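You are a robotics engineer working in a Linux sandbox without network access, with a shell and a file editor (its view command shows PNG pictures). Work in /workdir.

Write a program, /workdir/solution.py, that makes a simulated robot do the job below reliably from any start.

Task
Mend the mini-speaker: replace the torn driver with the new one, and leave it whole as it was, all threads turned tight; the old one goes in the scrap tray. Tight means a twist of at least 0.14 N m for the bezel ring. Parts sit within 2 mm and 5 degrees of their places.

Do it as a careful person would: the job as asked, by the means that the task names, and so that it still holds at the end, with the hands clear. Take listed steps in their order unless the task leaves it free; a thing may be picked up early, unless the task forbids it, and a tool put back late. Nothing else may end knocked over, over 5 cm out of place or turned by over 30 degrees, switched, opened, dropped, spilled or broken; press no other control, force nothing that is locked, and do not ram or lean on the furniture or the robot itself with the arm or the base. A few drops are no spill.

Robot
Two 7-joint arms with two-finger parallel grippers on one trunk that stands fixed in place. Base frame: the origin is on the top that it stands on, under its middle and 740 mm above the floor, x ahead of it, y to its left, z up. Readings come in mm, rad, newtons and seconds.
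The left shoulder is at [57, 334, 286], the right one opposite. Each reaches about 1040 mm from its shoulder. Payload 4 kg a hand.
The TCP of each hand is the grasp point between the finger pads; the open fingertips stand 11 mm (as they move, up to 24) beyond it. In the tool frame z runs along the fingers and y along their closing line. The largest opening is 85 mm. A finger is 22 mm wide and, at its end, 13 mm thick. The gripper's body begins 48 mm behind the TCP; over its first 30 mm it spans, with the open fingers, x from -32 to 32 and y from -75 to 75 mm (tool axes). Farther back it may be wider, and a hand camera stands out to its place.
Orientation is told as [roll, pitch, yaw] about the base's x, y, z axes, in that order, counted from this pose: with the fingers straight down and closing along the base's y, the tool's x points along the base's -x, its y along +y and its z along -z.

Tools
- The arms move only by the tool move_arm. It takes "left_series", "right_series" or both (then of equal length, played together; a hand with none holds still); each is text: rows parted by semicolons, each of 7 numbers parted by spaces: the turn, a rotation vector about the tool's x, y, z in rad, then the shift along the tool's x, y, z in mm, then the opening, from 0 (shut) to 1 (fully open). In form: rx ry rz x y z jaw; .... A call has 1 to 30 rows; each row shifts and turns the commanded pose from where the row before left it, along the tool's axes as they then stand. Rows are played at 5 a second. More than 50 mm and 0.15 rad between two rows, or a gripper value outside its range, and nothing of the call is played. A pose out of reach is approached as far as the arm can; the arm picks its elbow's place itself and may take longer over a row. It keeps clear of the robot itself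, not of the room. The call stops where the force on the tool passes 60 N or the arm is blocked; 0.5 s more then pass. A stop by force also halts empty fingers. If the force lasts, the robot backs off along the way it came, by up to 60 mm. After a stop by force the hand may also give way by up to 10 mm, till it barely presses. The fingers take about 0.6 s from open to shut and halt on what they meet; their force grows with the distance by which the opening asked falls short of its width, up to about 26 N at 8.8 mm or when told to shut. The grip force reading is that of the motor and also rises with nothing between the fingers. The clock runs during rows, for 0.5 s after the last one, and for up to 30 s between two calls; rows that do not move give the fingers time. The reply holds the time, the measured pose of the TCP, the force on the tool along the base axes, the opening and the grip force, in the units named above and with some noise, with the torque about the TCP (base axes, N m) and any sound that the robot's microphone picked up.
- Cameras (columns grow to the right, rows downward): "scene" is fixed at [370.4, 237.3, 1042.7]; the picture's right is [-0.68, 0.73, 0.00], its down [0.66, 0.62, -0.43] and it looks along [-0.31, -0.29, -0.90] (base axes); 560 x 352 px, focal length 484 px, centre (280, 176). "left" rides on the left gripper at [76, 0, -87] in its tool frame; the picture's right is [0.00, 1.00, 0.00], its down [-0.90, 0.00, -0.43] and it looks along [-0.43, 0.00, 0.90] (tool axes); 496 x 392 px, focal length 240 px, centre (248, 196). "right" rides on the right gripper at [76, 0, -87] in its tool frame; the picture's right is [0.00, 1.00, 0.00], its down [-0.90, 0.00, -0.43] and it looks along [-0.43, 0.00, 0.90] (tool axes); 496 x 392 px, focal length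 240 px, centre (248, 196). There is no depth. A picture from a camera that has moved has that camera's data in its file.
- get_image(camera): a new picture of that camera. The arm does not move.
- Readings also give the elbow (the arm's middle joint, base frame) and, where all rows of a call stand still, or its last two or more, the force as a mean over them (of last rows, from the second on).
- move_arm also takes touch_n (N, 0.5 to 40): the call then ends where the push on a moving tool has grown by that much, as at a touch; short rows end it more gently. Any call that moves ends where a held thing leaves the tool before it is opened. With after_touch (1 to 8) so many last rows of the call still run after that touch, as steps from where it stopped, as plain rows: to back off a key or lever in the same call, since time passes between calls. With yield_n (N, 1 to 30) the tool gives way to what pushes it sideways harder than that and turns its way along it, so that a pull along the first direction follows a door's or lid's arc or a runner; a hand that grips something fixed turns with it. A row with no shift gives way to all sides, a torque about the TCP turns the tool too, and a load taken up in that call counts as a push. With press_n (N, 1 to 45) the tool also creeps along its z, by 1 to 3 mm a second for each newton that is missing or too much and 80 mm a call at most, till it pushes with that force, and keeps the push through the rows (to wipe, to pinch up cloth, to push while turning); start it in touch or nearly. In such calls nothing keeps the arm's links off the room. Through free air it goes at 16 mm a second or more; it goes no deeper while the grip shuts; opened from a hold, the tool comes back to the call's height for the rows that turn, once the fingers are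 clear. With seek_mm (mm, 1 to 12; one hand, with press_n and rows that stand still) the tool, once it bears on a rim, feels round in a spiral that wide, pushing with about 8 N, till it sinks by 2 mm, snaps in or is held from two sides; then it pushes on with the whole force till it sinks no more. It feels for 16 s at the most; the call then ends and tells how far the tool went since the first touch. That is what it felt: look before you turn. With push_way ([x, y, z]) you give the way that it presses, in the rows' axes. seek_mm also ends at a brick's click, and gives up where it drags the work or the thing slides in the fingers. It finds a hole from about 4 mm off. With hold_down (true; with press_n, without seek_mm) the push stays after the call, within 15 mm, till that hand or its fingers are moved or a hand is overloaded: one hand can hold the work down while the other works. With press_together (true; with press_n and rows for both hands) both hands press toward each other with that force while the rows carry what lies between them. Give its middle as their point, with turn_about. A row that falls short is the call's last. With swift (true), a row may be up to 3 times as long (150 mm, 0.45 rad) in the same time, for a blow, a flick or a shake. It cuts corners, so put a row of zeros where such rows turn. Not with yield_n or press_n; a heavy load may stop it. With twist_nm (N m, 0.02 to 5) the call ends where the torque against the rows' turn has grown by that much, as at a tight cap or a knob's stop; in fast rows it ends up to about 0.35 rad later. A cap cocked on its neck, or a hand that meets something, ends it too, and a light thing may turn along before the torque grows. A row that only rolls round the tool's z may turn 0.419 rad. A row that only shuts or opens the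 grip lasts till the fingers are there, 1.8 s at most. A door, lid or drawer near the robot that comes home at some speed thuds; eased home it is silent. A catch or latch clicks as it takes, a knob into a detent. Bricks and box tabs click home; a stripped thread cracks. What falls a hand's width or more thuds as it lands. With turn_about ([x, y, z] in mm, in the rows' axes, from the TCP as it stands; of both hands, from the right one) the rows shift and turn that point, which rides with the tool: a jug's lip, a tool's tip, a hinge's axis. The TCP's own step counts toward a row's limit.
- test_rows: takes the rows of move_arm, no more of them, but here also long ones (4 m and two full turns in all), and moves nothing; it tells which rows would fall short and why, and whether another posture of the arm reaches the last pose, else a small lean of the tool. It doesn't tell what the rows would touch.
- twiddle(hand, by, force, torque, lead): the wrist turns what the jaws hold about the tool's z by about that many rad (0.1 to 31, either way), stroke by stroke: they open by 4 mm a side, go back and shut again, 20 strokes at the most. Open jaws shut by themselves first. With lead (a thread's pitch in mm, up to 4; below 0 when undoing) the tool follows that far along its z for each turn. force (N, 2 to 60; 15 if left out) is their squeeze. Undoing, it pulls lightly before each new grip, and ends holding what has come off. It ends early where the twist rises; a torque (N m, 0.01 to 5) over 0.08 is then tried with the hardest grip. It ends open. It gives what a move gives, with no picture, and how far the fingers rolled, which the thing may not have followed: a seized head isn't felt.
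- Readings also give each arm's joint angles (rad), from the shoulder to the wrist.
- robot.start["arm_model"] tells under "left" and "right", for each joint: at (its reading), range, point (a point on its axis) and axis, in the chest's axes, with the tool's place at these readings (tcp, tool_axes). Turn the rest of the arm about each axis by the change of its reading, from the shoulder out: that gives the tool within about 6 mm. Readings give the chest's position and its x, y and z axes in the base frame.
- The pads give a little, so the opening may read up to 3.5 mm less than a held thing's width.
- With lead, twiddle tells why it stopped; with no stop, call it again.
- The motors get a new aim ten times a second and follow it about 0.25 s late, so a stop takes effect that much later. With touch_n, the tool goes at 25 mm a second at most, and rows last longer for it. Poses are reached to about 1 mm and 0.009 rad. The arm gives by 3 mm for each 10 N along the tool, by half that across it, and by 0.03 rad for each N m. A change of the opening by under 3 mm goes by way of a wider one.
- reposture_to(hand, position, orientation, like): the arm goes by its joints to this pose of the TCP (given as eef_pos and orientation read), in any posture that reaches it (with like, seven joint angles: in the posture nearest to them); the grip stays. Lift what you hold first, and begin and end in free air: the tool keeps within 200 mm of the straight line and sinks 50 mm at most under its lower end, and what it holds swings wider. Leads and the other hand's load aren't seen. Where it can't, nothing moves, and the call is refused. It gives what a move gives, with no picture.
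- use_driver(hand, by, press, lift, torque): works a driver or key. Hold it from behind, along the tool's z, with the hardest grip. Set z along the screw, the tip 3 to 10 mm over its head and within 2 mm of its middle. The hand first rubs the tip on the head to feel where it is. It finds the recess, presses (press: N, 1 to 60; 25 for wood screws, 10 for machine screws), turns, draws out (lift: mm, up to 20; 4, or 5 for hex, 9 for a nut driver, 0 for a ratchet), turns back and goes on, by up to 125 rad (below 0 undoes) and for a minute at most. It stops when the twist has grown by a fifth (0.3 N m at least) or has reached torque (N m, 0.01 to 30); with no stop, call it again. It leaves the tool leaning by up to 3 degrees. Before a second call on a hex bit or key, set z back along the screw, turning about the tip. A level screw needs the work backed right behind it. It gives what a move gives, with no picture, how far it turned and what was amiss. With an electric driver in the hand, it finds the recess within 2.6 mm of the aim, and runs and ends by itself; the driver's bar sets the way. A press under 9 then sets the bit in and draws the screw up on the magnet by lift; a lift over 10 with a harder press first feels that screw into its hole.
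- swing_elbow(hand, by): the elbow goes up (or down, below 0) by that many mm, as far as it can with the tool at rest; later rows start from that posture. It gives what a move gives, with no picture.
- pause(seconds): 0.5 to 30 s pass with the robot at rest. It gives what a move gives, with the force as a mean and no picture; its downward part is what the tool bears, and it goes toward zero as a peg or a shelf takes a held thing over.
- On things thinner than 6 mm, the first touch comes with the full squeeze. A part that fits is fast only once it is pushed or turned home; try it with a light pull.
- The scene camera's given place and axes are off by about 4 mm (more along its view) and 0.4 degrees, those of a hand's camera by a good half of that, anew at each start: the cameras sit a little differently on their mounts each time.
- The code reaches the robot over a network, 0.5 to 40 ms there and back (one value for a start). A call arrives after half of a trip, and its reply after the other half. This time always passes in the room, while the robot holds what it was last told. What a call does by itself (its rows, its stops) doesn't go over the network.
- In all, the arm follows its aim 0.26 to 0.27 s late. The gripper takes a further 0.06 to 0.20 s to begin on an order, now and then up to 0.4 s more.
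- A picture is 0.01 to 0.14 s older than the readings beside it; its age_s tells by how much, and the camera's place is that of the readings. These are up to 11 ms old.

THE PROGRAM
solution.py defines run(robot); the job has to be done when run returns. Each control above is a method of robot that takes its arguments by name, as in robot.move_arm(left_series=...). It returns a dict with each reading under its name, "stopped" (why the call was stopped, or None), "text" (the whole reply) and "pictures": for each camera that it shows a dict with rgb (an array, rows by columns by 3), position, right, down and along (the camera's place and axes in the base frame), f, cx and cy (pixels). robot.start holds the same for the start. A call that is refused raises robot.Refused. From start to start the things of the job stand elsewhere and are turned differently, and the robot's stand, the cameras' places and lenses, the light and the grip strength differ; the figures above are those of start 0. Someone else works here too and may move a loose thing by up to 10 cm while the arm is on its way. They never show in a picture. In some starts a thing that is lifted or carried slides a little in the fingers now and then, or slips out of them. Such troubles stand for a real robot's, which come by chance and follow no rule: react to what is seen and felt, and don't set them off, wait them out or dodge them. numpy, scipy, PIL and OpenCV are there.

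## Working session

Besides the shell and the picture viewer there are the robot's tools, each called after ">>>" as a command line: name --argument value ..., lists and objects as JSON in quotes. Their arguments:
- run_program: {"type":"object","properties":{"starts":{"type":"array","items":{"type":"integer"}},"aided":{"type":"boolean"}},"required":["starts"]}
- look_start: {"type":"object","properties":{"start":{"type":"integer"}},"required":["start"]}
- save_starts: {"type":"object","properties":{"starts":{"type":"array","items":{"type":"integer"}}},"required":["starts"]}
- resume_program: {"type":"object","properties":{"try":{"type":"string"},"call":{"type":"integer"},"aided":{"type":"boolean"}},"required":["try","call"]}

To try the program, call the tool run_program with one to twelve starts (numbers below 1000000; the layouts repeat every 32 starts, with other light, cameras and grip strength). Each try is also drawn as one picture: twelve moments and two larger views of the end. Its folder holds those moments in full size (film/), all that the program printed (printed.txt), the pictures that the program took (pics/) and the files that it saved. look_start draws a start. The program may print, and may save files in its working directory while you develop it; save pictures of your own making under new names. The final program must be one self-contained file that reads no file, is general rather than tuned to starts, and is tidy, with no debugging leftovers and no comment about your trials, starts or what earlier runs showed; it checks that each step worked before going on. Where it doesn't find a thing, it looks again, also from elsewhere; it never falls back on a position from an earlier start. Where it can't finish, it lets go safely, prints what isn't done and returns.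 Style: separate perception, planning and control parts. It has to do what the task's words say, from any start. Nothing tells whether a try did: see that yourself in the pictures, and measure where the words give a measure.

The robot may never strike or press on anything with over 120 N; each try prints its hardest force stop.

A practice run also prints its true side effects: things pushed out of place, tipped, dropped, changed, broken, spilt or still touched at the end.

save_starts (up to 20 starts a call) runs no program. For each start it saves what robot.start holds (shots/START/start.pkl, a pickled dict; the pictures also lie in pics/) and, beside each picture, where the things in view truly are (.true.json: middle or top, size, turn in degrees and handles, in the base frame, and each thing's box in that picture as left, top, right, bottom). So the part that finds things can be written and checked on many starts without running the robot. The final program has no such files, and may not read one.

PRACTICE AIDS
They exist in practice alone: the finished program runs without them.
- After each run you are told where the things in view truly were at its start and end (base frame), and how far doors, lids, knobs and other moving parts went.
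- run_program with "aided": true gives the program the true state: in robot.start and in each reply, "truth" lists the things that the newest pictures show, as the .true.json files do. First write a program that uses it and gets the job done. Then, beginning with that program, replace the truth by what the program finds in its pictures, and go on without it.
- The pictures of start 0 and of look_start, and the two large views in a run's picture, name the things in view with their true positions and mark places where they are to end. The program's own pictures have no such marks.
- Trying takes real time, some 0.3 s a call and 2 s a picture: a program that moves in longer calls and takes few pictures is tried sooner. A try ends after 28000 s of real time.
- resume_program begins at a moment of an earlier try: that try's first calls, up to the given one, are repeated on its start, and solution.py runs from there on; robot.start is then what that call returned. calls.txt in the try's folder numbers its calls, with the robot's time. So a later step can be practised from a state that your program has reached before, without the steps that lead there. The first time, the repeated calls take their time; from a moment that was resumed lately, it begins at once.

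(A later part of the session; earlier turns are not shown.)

```bash
cd /workdir; wc -l src/*; cat dev/build.sh; cat src/a_head.py
```

```text
  194 src/a_head.py
  582 src/b_see.py
  284 src/c_plan.py
  197 src/d_arm.py
  569 src/e_job.py
 1826 total
cd /workdir; cat src/[a-e]_*.py dev/hooks.py > solution.py; python3 -m py_compile solution.py
"""Mend the mini-speaker: swap its torn driver for the new one.

The ring is unscrewed, ring and mesh cap are laid aside, the torn driver goes
into the scrap tray, the new one takes its place, and cap and ring go back on.
To turn the ring, the fingertips press on its top face: the press lets the
table hold the body, so that no hand comes near the speaker's buttons.

Units are mm, rad, N and N m, in the robot's base frame, where the table top is
z = 0. A pose is the vector [x, y, z, roll, pitch, yaw] of the TCP. Its yaw is
not wrapped, so it also tells how far the wrist is wound up.
"""
import itertools
import math
from contextlib import suppress
from functools import partial
from typing import NamedTuple

import cv2
import numpy as np
from scipy import ndimage
from scipy.spatial.transform import Rotation


class Trouble(Exception):
    """The job cannot go on."""


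class Setback(Trouble):
    """A step failed in a way that another try can mend."""


# =============================================================================
# What is known beforehand: the parts and the robot
# =============================================================================

class Part(NamedTuple):
    name: str
    radius: float
    height: float
    seat: float     # height of its foot on the speaker
    tips: float     # height over its foot down to which the fingertips reach in a grip
    lead_in: float  # how far over its seat its foot can first meet the speaker


RING = Part("bezel ring", 29.5, 30.0, 49.0, 8.0, 24.0)
CAP = Part("mesh cap", 24.0, 10.0, 63.0, 2.5, 4.0)
NEW_DRIVER = Part("new driver", 23.5, 27.0, 39.0, 12.5, 15.0)
TORN_DRIVER = Part("torn driver", 23.5, 27.0, 39.0, 4.0, 15.0)
SPEAKER = Part("speaker", 29.5, 76.0, 0.0, 55.0, 0.0)

SHOULDER_HEIGHT = 46.0   # of the speaker's body; the tight ring rests on it
NECK_HEIGHT = 54.0
THREAD_PITCH = 1.5
THREAD_LENGTH = 12.6     # rad from where the thread takes to where it is tight
SPEAKER_WEIGHT = 2.4
TRAY = "scrap tray"
TRAY_WALL = 7.0
TRAY_SIZE = (130.0, 100.0)
TRAY_HEIGHT = 28.0
TRAY_FLOOR = 4.0

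FULL_OPENING = 85.0
FINGER_WIDTH = 22.0
WRIST_LENGTH = 310.0
FINGERS_DOWN = np.diag([-1.0, 1.0, -1.0])


def tip_length(opening):
    """How far the fingertips stand beyond the TCP at this opening."""
    return float(np.interp(opening, [0, 47, 59, 75, 85], [23.8, 21.3, 19.2, 14.8, 10.7]))


def pose_at(xy, z, yaw, roll=0.0, pitch=0.0):
    return np.array([xy[0], xy[1], z, roll, pitch, yaw], float)


def tool_axes(poses):
    """The tool's axes as matrix columns, for one pose or an array of poses."""
    return Rotation.from_euler("xyz", np.asarray(poses)[..., 3:]).as_matrix() @ FINGERS_DOWN


def raised(pose, by):
    return pose + np.array([0, 0, by, 0, 0, 0], float)


def at_height(pose, z):
    return raised(pose, z - pose[2])


def wrapped(angle):
    return (angle + math.pi) % (2 * math.pi) - math.pi


def distance(a, b):
    """Distance between two places, seen from above."""
    return math.hypot(a[0] - b[0], a[1] - b[1])


class Cylinder(NamedTuple):
    """An upright cylinder that stands on the table."""
    centre: np.ndarray
    radius: float
    top: float

    def gap(self, points):
        across = np.hypot(points[..., 0] - self.centre[0], points[..., 1] - self.centre[1])
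        return corner_gap(across - self.radius, points[..., 2] - self.top)

    def top_rim(self):
        return np.array([[self.centre[0] + self.radius * math.cos(angle),
                          self.centre[1] + self.radius * math.sin(angle), self.top]
                         for angle in np.arange(20) * math.pi / 10])


class Block(NamedTuple):
    """A box that stands on the table, turned about the vertical."""
    centre: np.ndarray
    size: tuple
    turn: float
    top: float

    def inset(self, points):
        """How far the points lie inside the outline, seen from above."""
        dx, dy = points[..., 0] - self.centre[0], points[..., 1] - self.centre[1]
        cos, sin = math.cos(self.turn), math.sin(self.turn)
        return -corner_gap(np.abs(cos * dx + sin * dy) - self.size[0] / 2,
                           np.abs(cos * dy - sin * dx) - self.size[1] / 2)

    def gap(self, points):
        return corner_gap(-self.inset(points), points[..., 2] - self.top)


class Tray(Block):
    """An open box: only its walls are in the way."""

    def gap(self, points):
        beside = np.abs(self.inset(points) - TRAY_WALL / 2) - TRAY_WALL / 2
        return corner_gap(beside, points[..., 2] - self.top)


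class Rod(NamedTuple):
    foot: np.ndarray
    head: np.ndarray
    radius: float

    def gap(self, points):
        axis = self.head - self.foot
        along = np.clip((points - self.foot) @ axis / (axis @ axis), 0, 1)
        return np.linalg.norm(points - self.foot - along[..., None] * axis, axis=-1) - self.radius


def corner_gap(a, b):
    """Signed distance to a square corner, from the distances to its two faces."""
    return np.hypot(np.maximum(a, 0), np.maximum(b, 0)) + np.minimum(np.maximum(a, b), 0)


# The robot's camera mast and the feet of its arms stand among the parts.
ROBOT_BODY = (
    Cylinder(np.zeros(2), 50.0, 50.0),
    Block(np.array([-21.0, 0.0]), (188.0, 54.0), 0.0, 112.0),
    Rod(np.array([0.0, 0.0, 110.0]), np.array([-180.0, 0.0, 810.0]), 23.0),
    Cylinder(np.array([57.0, 334.0]), 62.0, 380.0),
    Cylinder(np.array([57.0, -334.0]), 62.0, 380.0),
)


def hand_boxes(opening):
    """Boxes (x, y and z ranges in the tool frame) that enclose fingers, hand and cameras."""
    tip, half = tip_length(opening), opening / 2
    fingers = [((-11.5, 11.5), (half, half + 13), (tip - 38, tip)),
               ((-19.5, 19.5), (half - 2, half + 24), (tip - 52, tip - 38)),
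               ((-19.5, 19.5), (0, half + 33), (-78, tip - 52))]
    mirrored = [(x, (-y[1], -y[0]), z) for x, y, z in fingers]
    return fingers + mirrored + [((-32, 32), (-40, 40), (-100, -48)),
                                 ((32, 98), (-17, 17), (-114, -70)),
                                 ((-64, 40), (-34, 34), (-145, -98)),
                                 ((-42, 80), (-47, 47), (-185, -135)),
                                 ((-42, 42), (-42, 42), (-350, -185))]


class Load(NamedTuple):
    """A part in the fingers, with the middle of its foot and its upward axis in the tool frame."""
    part: Part
    foot: np.ndarray
    axis: np.ndarray
    width: float

    def rims(self, heights):
        """Points around the part at these heights over its foot, in the tool frame."""
        across = np.cross([0.0, 1.0, 0.0], self.axis)
        across /= np.linalg.norm(across)
        angles = np.linspace(0, 2 * math.pi, 16, endpoint=False)[:, None]
        rim = np.cos(angles) * across + np.sin(angles) * np.cross(self.axis, across)
        return np.vstack([self.foot + h * self.axis + self.part.radius * rim for h in heights])
```

```bash
cd /workdir; cat src/b_see.py
```

```text
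# =============================================================================
# Perception
# =============================================================================

TABLE_COLOUR = np.array([0.845, 1.0, 0.865], np.float32)
FULL_CONTRAST = {"light": 0.16, "green": 0.04, "teal": 0.10}
GOOD_FIT = 0.72
FAIR_FIT = 0.6
SEAT_TOLERANCE = 1.8
CLOSE_VIEW = 310.0
WORK_AREA = (np.array([150.0, 0.0]), (220.0, 350.0))   # middle and half sides


def colour_cues(rgb):
    """Brightness, and how much greener and bluer than grey each pixel is."""
    red, green, blue = np.moveaxis(rgb, -1, 0)
    return {"light": (red + green + blue) / 3, "green": green - (red + blue) / 2,
            "teal": blue - red}


def balanced(rgb):
    """The picture scaled so that the table, its greenest large surface, has its known colour."""
    rgb = np.asarray(rgb, np.float32)
    small = cv2.blur(rgb, (5, 5))[::4, ::4]
    cues = colour_cues(small)
    green = cues["green"] / (cues["light"] + 1)
    plain = (cues["light"] > 25) & (np.abs(cues["teal"]) < 0.3 * cues["light"]) & (green < 0.35)
    if plain.sum() < 50:
        return rgb / 128
    table = plain & (green > np.percentile(green[plain], 90) - 0.04)
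    return rgb * TABLE_COLOUR / np.median(small[table], axis=0)


def colour_classes(rgb):
    """For each colour of the job, a picture of where it shows."""
    rgb = cv2.GaussianBlur(rgb, (0, 0), 0.8)
    cues = colour_cues(rgb)
    light = cues["light"]
    green, teal = cues["green"] / (light + 0.04), cues["teal"] / (light + 0.04)
    red, rest = rgb[..., 0], rgb[..., 1:].max(axis=-1)
    yellow = rgb[..., 1] - rgb[..., 2]
    return {"table": (green > 0.085) & (green < 0.3) & (np.abs(teal) < 0.16) & (light > 0.2),
            "dark": (light < 0.62) & (green < 0.11) & (np.abs(teal) < 0.2),
            "grey": (light < 0.85) & (green < 0.09) & (np.abs(teal) < 0.2),
            "metal": (light > 0.4) & (green < 0.1) & (np.abs(teal) < 0.15),
            "teal": teal > 0.2,
            "brown": (teal < -0.2) & (green < 0.1) & (red < 1.75 * rest + 0.05),
            "red": (red > 1.25 * rest + 0.04) & (yellow < 0.3 * (red - rest))}


class Camera(NamedTuple):
    position: np.ndarray
    axes: np.ndarray    # rows: right, down, along
    focal: float
    centre: np.ndarray

    def project(self, points):
        local = (points - self.position) @ self.axes.T
        return self.centre + self.focal * local[..., :2] / np.maximum(local[..., 2:], 1.0)

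    def remounted(self, error):
        """The camera shifted (3 values) and turned (3 values) along its own axes."""
        turn = Rotation.from_rotvec(error[3:]).as_matrix()
        return self._replace(position=self.position + error[:3] @ self.axes,
                             axes=turn.T @ self.axes)

    def in_frame(self, origin, axes):
        """The same camera, told in another frame."""
        return self._replace(position=(self.position - origin) @ axes, axes=self.axes @ axes)


def camera_of(picture):
    return Camera(np.array(picture["position"], float),
                  np.array([picture[key] for key in ("right", "down", "along")], float),
                  picture["f"], np.array([picture["cx"], picture["cy"]]) - 0.5)


class View:
    """A picture with its camera, its colour cues and what the hand hides in it."""

    def __init__(self, rgb, camera):
        rgb = balanced(rgb)
        self.camera = camera
        self.cues = colour_cues(cv2.GaussianBlur(rgb, (0, 0), 0.6))
        self.classes = colour_classes(rgb)
        self.clear = np.ones(rgb.shape[:2], np.uint8)

    def hide(self, pixels):
        """Marks all that lies between these pixels as hidden."""
        outline = cv2.convexHull(np.clip(pixels, -4000, 4000).round().astype(np.int32))
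        cv2.fillConvexPoly(self.clear, outline, 0)
        cv2.polylines(self.clear, [outline], True, 0, 5)

    def lookup(self, layer, pixels):
        """The layer's values at the nearest pixels; zero outside the picture."""
        columns, rows = np.moveaxis(np.rint(pixels).astype(int), -1, 0)
        inside = (rows >= 3) & (columns >= 3) & (rows < layer.shape[0] - 3) \
            & (columns < layer.shape[1] - 3)
        return layer[rows * inside, columns * inside] * inside

    def sample(self, cue, pixels):
        return ndimage.map_coordinates(self.cues[cue], [pixels[..., 1], pixels[..., 0]],
                                       order=1, mode="nearest")

    def sees(self, points, solids=()):
        """Which points are in the picture, with neither the hand nor a solid before them."""
        seen = self.lookup(self.clear, self.camera.project(points)) > 0
        if solids:
            shares = np.linspace(0.0, 1.0, 28)[1:].reshape(-1, *[1] * points.ndim) ** 1.5
            rays = points + shares * (self.camera.position - points)
            for solid in solids:
                seen &= solid.gap(rays).min(axis=0) > 1.0
        return seen


class Rim(NamedTuple):
    """A circular edge of a part. Going outward in the picture, its cue rises or falls."""
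    radius: float
    height: float
    cue: str
    rise: int
    side: int = 0        # it shows all round (0), only facing the camera (1) or only behind (-1)
    sharp: bool = True   # exact enough to measure by


class Band(NamedTuple):
    """A circle on a part's surface that has one colour."""
    radius: float
    height: float
    colour: str
    side: int = 0


class Shape(NamedTuple):
    """How a round thing looks. Its blinds are cylinders (radius, foot, top) that hide marks."""
    rims: tuple
    bands: tuple
    blinds: tuple = ()


DRIVER_RIMS = (Rim(18.65, 27.0, "light", 1), Rim(23.5, 24.0, "green", 1, -1, sharp=False))
CAP_RIMS = (Rim(23.7, 10.0, "light", 1, -1), Rim(23.7, 0.0, "light", 1, 1))
CAP_BANDS = (Band(3.0, 10.0, "grey"), Band(12.0, 10.0, "grey"), Band(21.5, 10.0, "grey"))
SHAPES = {
    RING: Shape((Rim(19.7, 30.0, "green", -1), Rim(29.4, 29.3, "green", 1)),
                (Band(22.5, 30.0, "metal"), Band(26.5, 30.0, "metal"))),
    CAP: Shape(CAP_RIMS + (Rim(23.7, 10.0, "green", 1, -1, sharp=False),), CAP_BANDS),
    NEW_DRIVER: Shape(DRIVER_RIMS + (Rim(4.2, 22.0, "light", -1, sharp=False),),
                      (Band(10.0, 25.0, "dark"), Band(15.0, 26.0, "dark"))),
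    TORN_DRIVER: Shape(DRIVER_RIMS[:1] + (Rim(15.8, 26.0, "light", -1, sharp=False),),
                       (Band(3.0, 25.0, "brown"), Band(21.5, 25.0, "brown"))),
    SPEAKER: Shape((Rim(19.7, 76.0, "light", 1), Rim(29.4, 75.3, "green", 1),
                    Rim(29.5, 45.5, "teal", 1, 1, sharp=False)),
                   (Band(8.0, 74.0, "dark"), Band(14.0, 74.0, "dark"), Band(24.5, 76.0, "metal"),
                    Band(29.5, 30.0, "teal", 1))),
}
# The speaker without its ring, whatever else is on it.
OPEN_BODY = Shape((Rim(29.5, 46.0, "teal", -1), Rim(25.0, 46.0, "teal", 1, 1)),
                  (Band(27.3, 46.0, "teal"),),
                  ((25.0, 46.0, 54.0), (24.0, 54.0, 73.0)))
# On the speaker, the cap may have no table behind it, and it shows through the ring.
SEATED_SHAPES = {
    **SHAPES,
    CAP: Shape(CAP_RIMS, tuple(band._replace(colour="dark") for band in CAP_BANDS)),
    RING: Shape((Rim(19.7, 30.0, "light", 1), Rim(29.4, 29.3, "green", 1)),
                (Band(8.0, 25.0, "dark"), Band(24.5, 30.0, "metal"))),
}


def mark_points(mark, shape, feet, eye, count):
    """Points of a rim or band for each foot place, and which of them the shape itself shows."""
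    angles = np.linspace(0, 2 * math.pi, count, endpoint=False)
    outward = np.stack([np.cos(angles), np.sin(angles), np.zeros(count)], axis=1)
    offsets = mark.radius * outward + [0, 0, mark.height]
    points = feet[..., None, :] + offsets
    sight = eye - points
    slope = sight[..., :2] / np.maximum(sight[..., 2:], 1.0)
    facing = (slope * outward[:, :2]).sum(axis=-1)
    shown = {0: np.ones_like(facing, bool), 1: facing > 0.08, -1: facing < 0.0}[mark.side]
    for radius, foot, top in shape.blinds:
        if mark.radius > radius + 0.5:
            nearest = -mark.radius * facing / ((slope ** 2).sum(axis=-1) + 1e-9)
            climb = np.clip(nearest, foot - mark.height, top - mark.height)
            passing = np.linalg.norm(offsets[:, :2] + climb[..., None] * slope, axis=-1)
            shown &= passing > radius + 1.2
    return points, outward, shown


def shares_of(values, shown):
    """Mean of the values that are shown, and a weight that falls where few are."""
    count = shown.sum(axis=-1)
    return (values * shown).sum(axis=-1) / np.maximum(count, 1), \
        np.minimum(count / shown.shape[-1] / 0.3, 1.0)


def weighted_mean(shares):
    values, weights = np.array(shares).swapaxes(0, 1)
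    return (values * weights).sum(axis=0) / np.maximum(weights.sum(axis=0), 0.6 * len(shares))


def band_shares(view, shape, feet, solids=()):
    shares = []
    for band in shape.bands:
        points, _, shown = mark_points(band, shape, feet, view.camera.position, 14)
        right = view.lookup(view.classes[band.colour], view.camera.project(points))
        shares.append(shares_of(right, shown & view.sees(points, solids)))
    return shares


def rim_shares(view, shape, feet, reach):
    """How well the contrast across each rim fits, judged from reach inside and outside it."""
    shares = []
    for rim in shape.rims:
        points, outward, shown = mark_points(rim, shape, feet, view.camera.position, 24)
        inner, outer = (view.camera.project(points + way * reach * outward) for way in (-1, 1))
        light = view.sample("light", inner) + view.sample("light", outer) + 0.1
        contrast = rim.rise * (view.sample(rim.cue, outer) - view.sample(rim.cue, inner)) / light
        shares.append(shares_of(np.clip(contrast / FULL_CONTRAST[rim.cue], -1, 1),
                                shown & view.sees(points)))
    return shares


class Trace(NamedTuple):
    """Where the points of a rim were found in a picture."""
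    offsets: np.ndarray   # the points, from the part's foot
    pixels: np.ndarray
    normals: np.ndarray
    looked_for: float     # share of the rim that was in sight
    found: float          # share of the rim that was found

    def misses(self, camera, foot):
        pixels = camera.project(foot + self.offsets)
        return ((pixels - self.pixels) * self.normals).sum(axis=1)


def trace_rim(view, shape, rim, foot, reach, solids):
    """Looks across a rim, reach pixels to either side, for the edge that it makes."""
    count = 72
    camera = view.camera.in_frame(foot, np.eye(3))
    offsets, outward, shown = mark_points(rim, shape, np.zeros(3), camera.position, count)
    shown &= view.sees(foot + offsets, solids)
    pixels = camera.project(offsets)
    along = np.roll(pixels, -1, axis=0) - np.roll(pixels, 1, axis=0)
    along /= np.linalg.norm(along, axis=1, keepdims=True) + 1e-9
    normals = along[:, ::-1] * [1, -1]
    normals *= np.sign(((camera.project(offsets + outward) - pixels) * normals).sum())

    across = np.arange(-reach - 1.5, reach + 1.6, 0.5)
    grid = pixels[:, None, None] + across[:, None, None] * normals[:, None, None] \
        + np.array([-1.0, 0.0, 1.0])[:, None] * along[:, None, None]
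    profile = view.sample(rim.cue, grid).mean(axis=2)
    light = 2 * view.sample("light", grid).mean(axis=(1, 2)) + 0.1
    slope = rim.rise * (profile[:, 4:] - profile[:, :-4])
    peak = slope[:, 1:-1].argmax(axis=1) + 1
    before, top, after = (slope[np.arange(count), peak + step] for step in (-1, 0, 1))
    found = shown & (top >= np.maximum(before, after)) \
        & (top / light > 0.3 * FULL_CONTRAST[rim.cue])
    shift = across[peak + 2] + 0.25 * (after - before) / np.maximum(2 * top - before - after, 1e-6)
    return Trace(offsets[found], (pixels + shift[:, None] * normals)[found], normals[found],
                 shown.mean(), found.mean())


def robust_fit(misses, start, spread, rounds=6):
    """The values near start (give or take spread) for which the misses, in pixels, are least."""
    values, spread = np.array(start, float), np.array(spread, float)
    for _ in range(rounds):
        now = misses(values)
        slopes = np.stack([(misses(values + step) - now) / 1e-3
                           for step in 1e-3 * np.diag(spread)], axis=1)
        weights = 1.0 / (1.0 + (now / 0.5) ** 2)
        normal = slopes.T @ (slopes * weights[:, None]) + np.eye(len(values))
        pull = slopes.T @ (weights * now) + (values - start) / spread
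        values = values - spread * np.linalg.solve(normal, pull)
    return values


class Sighting(NamedTuple):
    foot: np.ndarray
    quality: float   # 1 where every mark of the shape is seen in its place


def fit_quality(view, shape, foot, solids):
    traces = [trace_rim(view, shape, rim, foot, 1.0 if rim.sharp else 2.0, solids)
              for rim in shape.rims]
    rims = [(t.found / max(t.looked_for, 1e-3), min(t.looked_for / 0.3, 1.0)) for t in traces]
    return float(min(weighted_mean(rims),
                     0.2 + weighted_mean(band_shares(view, shape, foot, solids))))


def measure(view, shape, foot, solids, height_spread):
    """Fits a shape that is known to be within a few pixels of this foot place."""
    height = foot[2]
    for reach in (3.5, 2.0, 1.5):
        traces = [trace_rim(view, shape, rim, foot, reach, solids)
                  for rim in shape.rims if rim.sharp]
        foot = robust_fit(
            lambda place: np.concatenate([t.misses(view.camera, place) for t in traces]),
            [foot[0], foot[1], height], [10.0, 10.0, height_spread])
    return Sighting(foot, fit_quality(view, shape, foot, solids))


def grid_around(centre, span, step):
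    ticks = [np.arange(-half, half + step / 2, step) for half in np.broadcast_to(span, 2)]
    return np.stack(np.meshgrid(*ticks, indexing="ij"), axis=-1) + centre[:2]


def search(view, shape, feet, solids, height_spread):
    """Sightings of a shape at or near any of these foot places, the best first."""
    colour = weighted_mean(band_shares(view, shape, feet))
    likely = np.argsort(-colour)[:4000]
    feet = feet[likely]
    score = colour[likely] + 2 * weighted_mean(rim_shares(view, shape, feet, 2.0))
    sightings = []
    while len(sightings) < 4 and score.max() > 1.0:
        foot = feet[score.argmax()]
        score[np.linalg.norm(feet - foot, axis=1) < 12] = 0
        sightings.append(measure(view, shape, foot, solids, height_spread))
    return sorted(sightings, key=lambda sighting: -sighting.quality)


def find_rust(view, feet):
    """Which of these places has the rusty torn driver, however it lies; None if none has."""
    def share(colour, *radii):
        bands = tuple(Band(radius, 18.0, colour) for radius in radii)
        return weighted_mean(band_shares(view, Shape((), bands), feet))

    amid_table_or_tray = share("table", 42.0) + share("red", 42.0) > 0.6
    score = (share("brown", 4.0, 11.0, 18.0) - 2 * share("brown", 40.0)) * amid_table_or_tray
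    if score.max() < 0.6:
        return None
    near = np.linalg.norm(feet - feet[score.argmax()], axis=1) < 20
    return feet[near & (score > score.max() - 0.1)].mean(axis=0)


def find_tray(view, solids):
    """The red tray, as the rectangle that covers most red and least else; None if not seen."""
    step = 2.5
    places = grid_around(*WORK_AREA, step)
    points = np.dstack([places, np.full(places.shape[:2], TRAY_HEIGHT)])
    seen = view.sees(points)
    red = view.lookup(view.classes["red"], view.camera.project(points)) & seen
    near = ndimage.binary_dilation(red, iterations=16) & seen
    seen[near] = view.sees(points[near], solids)
    evidence = np.where(red, 1.0, -1.0).astype(np.float32) * seen
    window = grid_around(np.zeros(2), 85.0, step)
    best_score, best = 0.0, None
    for turn in np.arange(0, math.pi, math.pi / 36):
        cover = Tray(np.zeros(2), TRAY_SIZE, turn, TRAY_HEIGHT).inset(window) > 0
        scores = cv2.filter2D(evidence, -1, cover.astype(np.float32) / cover.sum(),
                              borderType=cv2.BORDER_CONSTANT)
        if scores.max() > best_score:
            best_score = scores.max()
            best = Tray(places[scores > best_score - 0.005].mean(axis=0), TRAY_SIZE, turn,
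                        TRAY_HEIGHT)
    return best if best_score > 0.4 else None


class Eye:
    """One hand's camera, and the error of its mount."""

    MOUNT_SPREAD = (3.0, 3.0, 6.0, 0.005, 0.005, 0.005)

    def __init__(self, start, hand):
        pose = np.array([*start[f"{hand}_eef_pos"], *start[f"{hand}_orientation"]], float)
        self.in_tool = camera_of(start["pictures"][hand]).in_frame(pose[:3], tool_axes(pose))
        self.error = np.zeros(6)
        self.calibrated = False

    def view(self, picture, opening, load):
        """The picture as a view of the room, in which the hand and its load are marked."""
        view = View(picture["rgb"], camera_of(picture).remounted(self.error))
        camera = self.in_tool.remounted(self.error)
        for box in hand_boxes(opening)[:7]:
            view.hide(camera.project(np.array(list(itertools.product(*box)), float)))
        if load:
            view.hide(camera.project(load.rims([0, load.part.height])))
        return view

    def calibrate(self, sightings, shape, height, solids):
        """Finds the mount's error from (view, foot) pairs of one thing that stood still.

        Tells whether the views then agree on the thing's place."""
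        traced = [(view.camera, trace_rim(view, shape, rim, foot, 1.5, solids))
                  for view, foot in sightings for rim in shape.rims if rim.sharp]

        def misses(values):
            foot = np.append(values[6:], height)
            return [trace.misses(camera.remounted(values[:6]), foot) for camera, trace in traced]

        place = np.mean([foot[:2] for _, foot in sightings], axis=0)
        values = robust_fit(lambda values: np.concatenate(misses(values)),
                            [*np.zeros(6), *place], [*self.MOUNT_SPREAD, 20.0, 20.0], rounds=20)
        if max(np.abs(miss).mean() for miss in misses(values) if len(miss) > 15) < 0.9:
            self.error, self.calibrated = self.error + values[:6], True
        return self.calibrated


class TableMap:
    """Where the table was seen bare, and where something unknown stands on it."""

    STEP = 5.0
    SLOPE = 2.2       # unknown things are taken to rise this steeply, as the leaflet does
    TALLEST = 275.0

    def __init__(self):
        self.places = grid_around(np.array([200.0, 0.0]), (400.0, 500.0), self.STEP)
        self.bare = np.zeros(self.places.shape[:2], bool)
        self.covered = np.zeros_like(self.bare)
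        self.explained = np.zeros_like(self.bare)
        self.heights = np.full(self.bare.shape, 1000.0)

    def note(self, view, solids, tray):
        points = np.dstack([self.places, np.zeros(self.bare.shape)])
        framed = view.sees(points)
        green = view.lookup(view.classes["table"], view.camera.project(points)) & framed
        self.bare |= green
        rest = framed & ~self.bare
        shaded = np.zeros_like(rest)
        shaded[rest] = ~view.sees(points[rest], solids)
        shaded = ndimage.binary_dilation(shaded, iterations=2)
        self.explained |= shaded
        self.covered |= rest & ~shaded
        if tray:
            self.explained |= tray.inset(points) > -10
            self.covered &= tray.inset(points) <= -10
        unknown = ~self.bare & (self.covered | ~self.explained)
        unknown = ndimage.binary_opening(unknown, np.ones((4, 4)), border_value=1)
        depth = ndimage.distance_transform_edt(unknown) - ndimage.distance_transform_edt(~unknown)
        self.heights = self.SLOPE * self.STEP * np.maximum(depth, self.cells_behind_boards(unknown))

    def cells_behind_boards(self, unknown):
        """A wide thing ahead may be a board that leans back, even over table that is seen bare."""
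        ahead = unknown & (self.places[..., 0] > 130)
        board = ndimage.binary_opening(ahead, np.ones((3, 20)))
        board = ndimage.binary_dilation(board, np.ones((3, 3)), iterations=14, mask=ahead)
        board = ndimage.maximum_filter1d(board, 7, axis=1)
        behind = np.full(board.shape, -math.inf)
        for cells in range(40):
            behind[cells:][board[:len(board) - cells]] = cells
            if cells % 3 == 2 and cells < 25:
                board = ndimage.maximum_filter1d(board, 3, axis=1)
        return behind

    def at(self, layer, points):
        cells = np.rint((points[..., :2] - self.places[0, 0]) / self.STEP).astype(int)
        cells = np.clip(cells, 0, np.array(layer.shape) - 1)
        return layer[cells[..., 0], cells[..., 1]]

    def gap(self, points):
        over = points[..., 2] - self.at(self.heights, points)
        return np.maximum(over / math.hypot(1, self.SLOPE), points[..., 2] - self.TALLEST)

    def bare_radius(self, points):
        """How far around these places the table is bare."""
        bare = ndimage.binary_closing(self.bare, np.ones((3, 3)))
        return self.at(self.STEP * ndimage.distance_transform_edt(bare), points)


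class World:
    """What is known about the things on the table; each new picture corrects it."""

    def __init__(self):
        self.stack = [TORN_DRIVER, CAP, RING]              # on the speaker, from below
        self.places = {SPEAKER: None, NEW_DRIVER: None}    # feet of the loose things, if known
        self.misfits = {}          # parts that missed their seats, with how far they are off
        self.refused = None        # the part that has last failed to go into its seat
        self.ring_fast = True      # whether the ring is on its thread
        self.tray = None
        self.table = TableMap()
        self.idle_arm = []

    def take_up(self, part):
        self.places.pop(part, None)
        if part in self.stack:
            self.stack.remove(part)

    def put(self, part, foot):
        """Notes that a part stands loose with its foot here, or with None that it is lost."""
        self.take_up(part)
        self.misfits.pop(part, None)
        self.places[part] = foot

    def note_refusal(self, part):
        """If a part twice fails to go into its seat, the one beneath counts as a misfit."""
        if part is self.refused and self.stack:
            self.misfits[self.stack[-1]] = np.zeros(3)
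        self.refused = None if part is self.refused else part

    def height_of(self, part):
        if part is not SPEAKER:
            return part.height
        return self.stack[-1].seat + self.stack[-1].height if self.stack else NECK_HEIGHT

    def shape_of(self, part):
        return OPEN_BODY if part is SPEAKER and RING not in self.stack else SHAPES[part]

    def solids(self, ignore=()):
        solids = [Cylinder(foot[:2], part.radius, foot[2] + self.height_of(part))
                  for part, foot in self.places.items() if foot is not None and part not in ignore]
        return [*ROBOT_BODY, *solids, *([self.tray] if self.tray else [])]

    def obstacles(self, ignore=()):
        return [*self.solids(ignore), self.table, *self.idle_arm]

    def in_tray(self, part):
        foot = self.places.get(part)
        return foot is not None and self.tray is not None and self.tray.inset(foot) > 15

    def floor(self, centre, span):
        """Places on the table or in the tray, within span of a centre."""
        places = grid_around(centre, span, 2.5).reshape(-1, 2)
        inside = self.tray.inset(places) > 0 if self.tray else np.zeros(len(places))
        return np.column_stack([places, TRAY_FLOOR * inside])

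    def sight(self, view, part, feet, height_spread):
        """The part's foot, if it is seen standing free near one of these places."""
        solids = self.solids([part])
        for foot, quality in search(view, self.shape_of(part), feet, solids, height_spread):
            free = all(solid.gap(foot) > part.radius - 12 for solid in solids)
            if quality > GOOD_FIT and free:
                return foot
        return find_rust(view, feet) if part is TORN_DRIVER else None

    def fit_on_speaker(self, view, part):
        """The best sighting of a part near its seat, with its foot told from that seat."""
        seat = np.append(self.places[SPEAKER][:2], part.seat)
        shape, solids = SEATED_SHAPES[part], self.solids([SPEAKER])
        sightings = [measure(view, shape, np.append(spot, part.seat), solids, 1.5)
                     for spot in grid_around(seat, 5.0, 5.0).reshape(-1, 2)]
        return max((Sighting(foot - seat, quality - 0.02 * distance(foot, seat))
                    for foot, quality in sightings), key=lambda sighting: sighting.quality)

    def check_seat(self, view, part):
        """Notes how a part sits on the speaker. Unless it is seen there closely, it is lost."""
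        self.put(part, None)
        speaker = self.places[SPEAKER]
        if speaker is None or np.linalg.norm(view.camera.position - speaker) > CLOSE_VIEW:
            return
        offset, quality = self.fit_on_speaker(view, part)
        beneath = self.fit_on_speaker(view, self.stack[-1]).quality if self.stack else 0.0
        note("seated", part.name, offset, quality, beneath)
        if quality > max(beneath, FAIR_FIT):
            self.take_up(part)
            self.stack.append(part)
            self.ring_fast |= part is RING
            if math.hypot(*offset[:2]) > SEAT_TOLERANCE or offset[2] > 2.5:
                self.misfits[part] = offset

    def follow(self, view, part, height_spread):
        """Corrects a part's place from a view, and tells whether it shows there."""
        foot = self.places[part]
        if foot is not None:
            top = Cylinder(foot, part.radius, foot[2] + self.height_of(part)).top_rim()
            in_sight = view.sees(top, self.solids([part])).mean()
            if in_sight < 0.3:
                return False
            foot = self.sight(view, part, self.floor(foot, 10.0), height_spread)
            if foot is None and in_sight < 0.9:
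                return False
        if foot is None:
            foot = self.sight(view, part, self.floor(*WORK_AREA), height_spread)
        self.places[part] = foot
        return foot is not None

    def update(self, view, calibrated):
        """Corrects the places from a view, and returns the things that it shows."""
        seen = set()
        for part in [part for part, foot in self.places.items() if foot is None]:
            if part is not SPEAKER and self.height_of(SPEAKER) <= part.seat + part.lead_in:
                self.check_seat(view, part)
        tray = find_tray(view, [solid for solid in self.solids() if solid is not self.tray])
        if tray:
            self.tray = tray
            seen.add(TRAY)
        for part in self.places:
            on_thread = part is SPEAKER and RING in self.stack
            if self.follow(view, part, 6.0 if not calibrated else 2.0 if on_thread else 0.05):
                seen.add(part)
        self.table.note(view, self.solids(), self.tray)
        return seen
```

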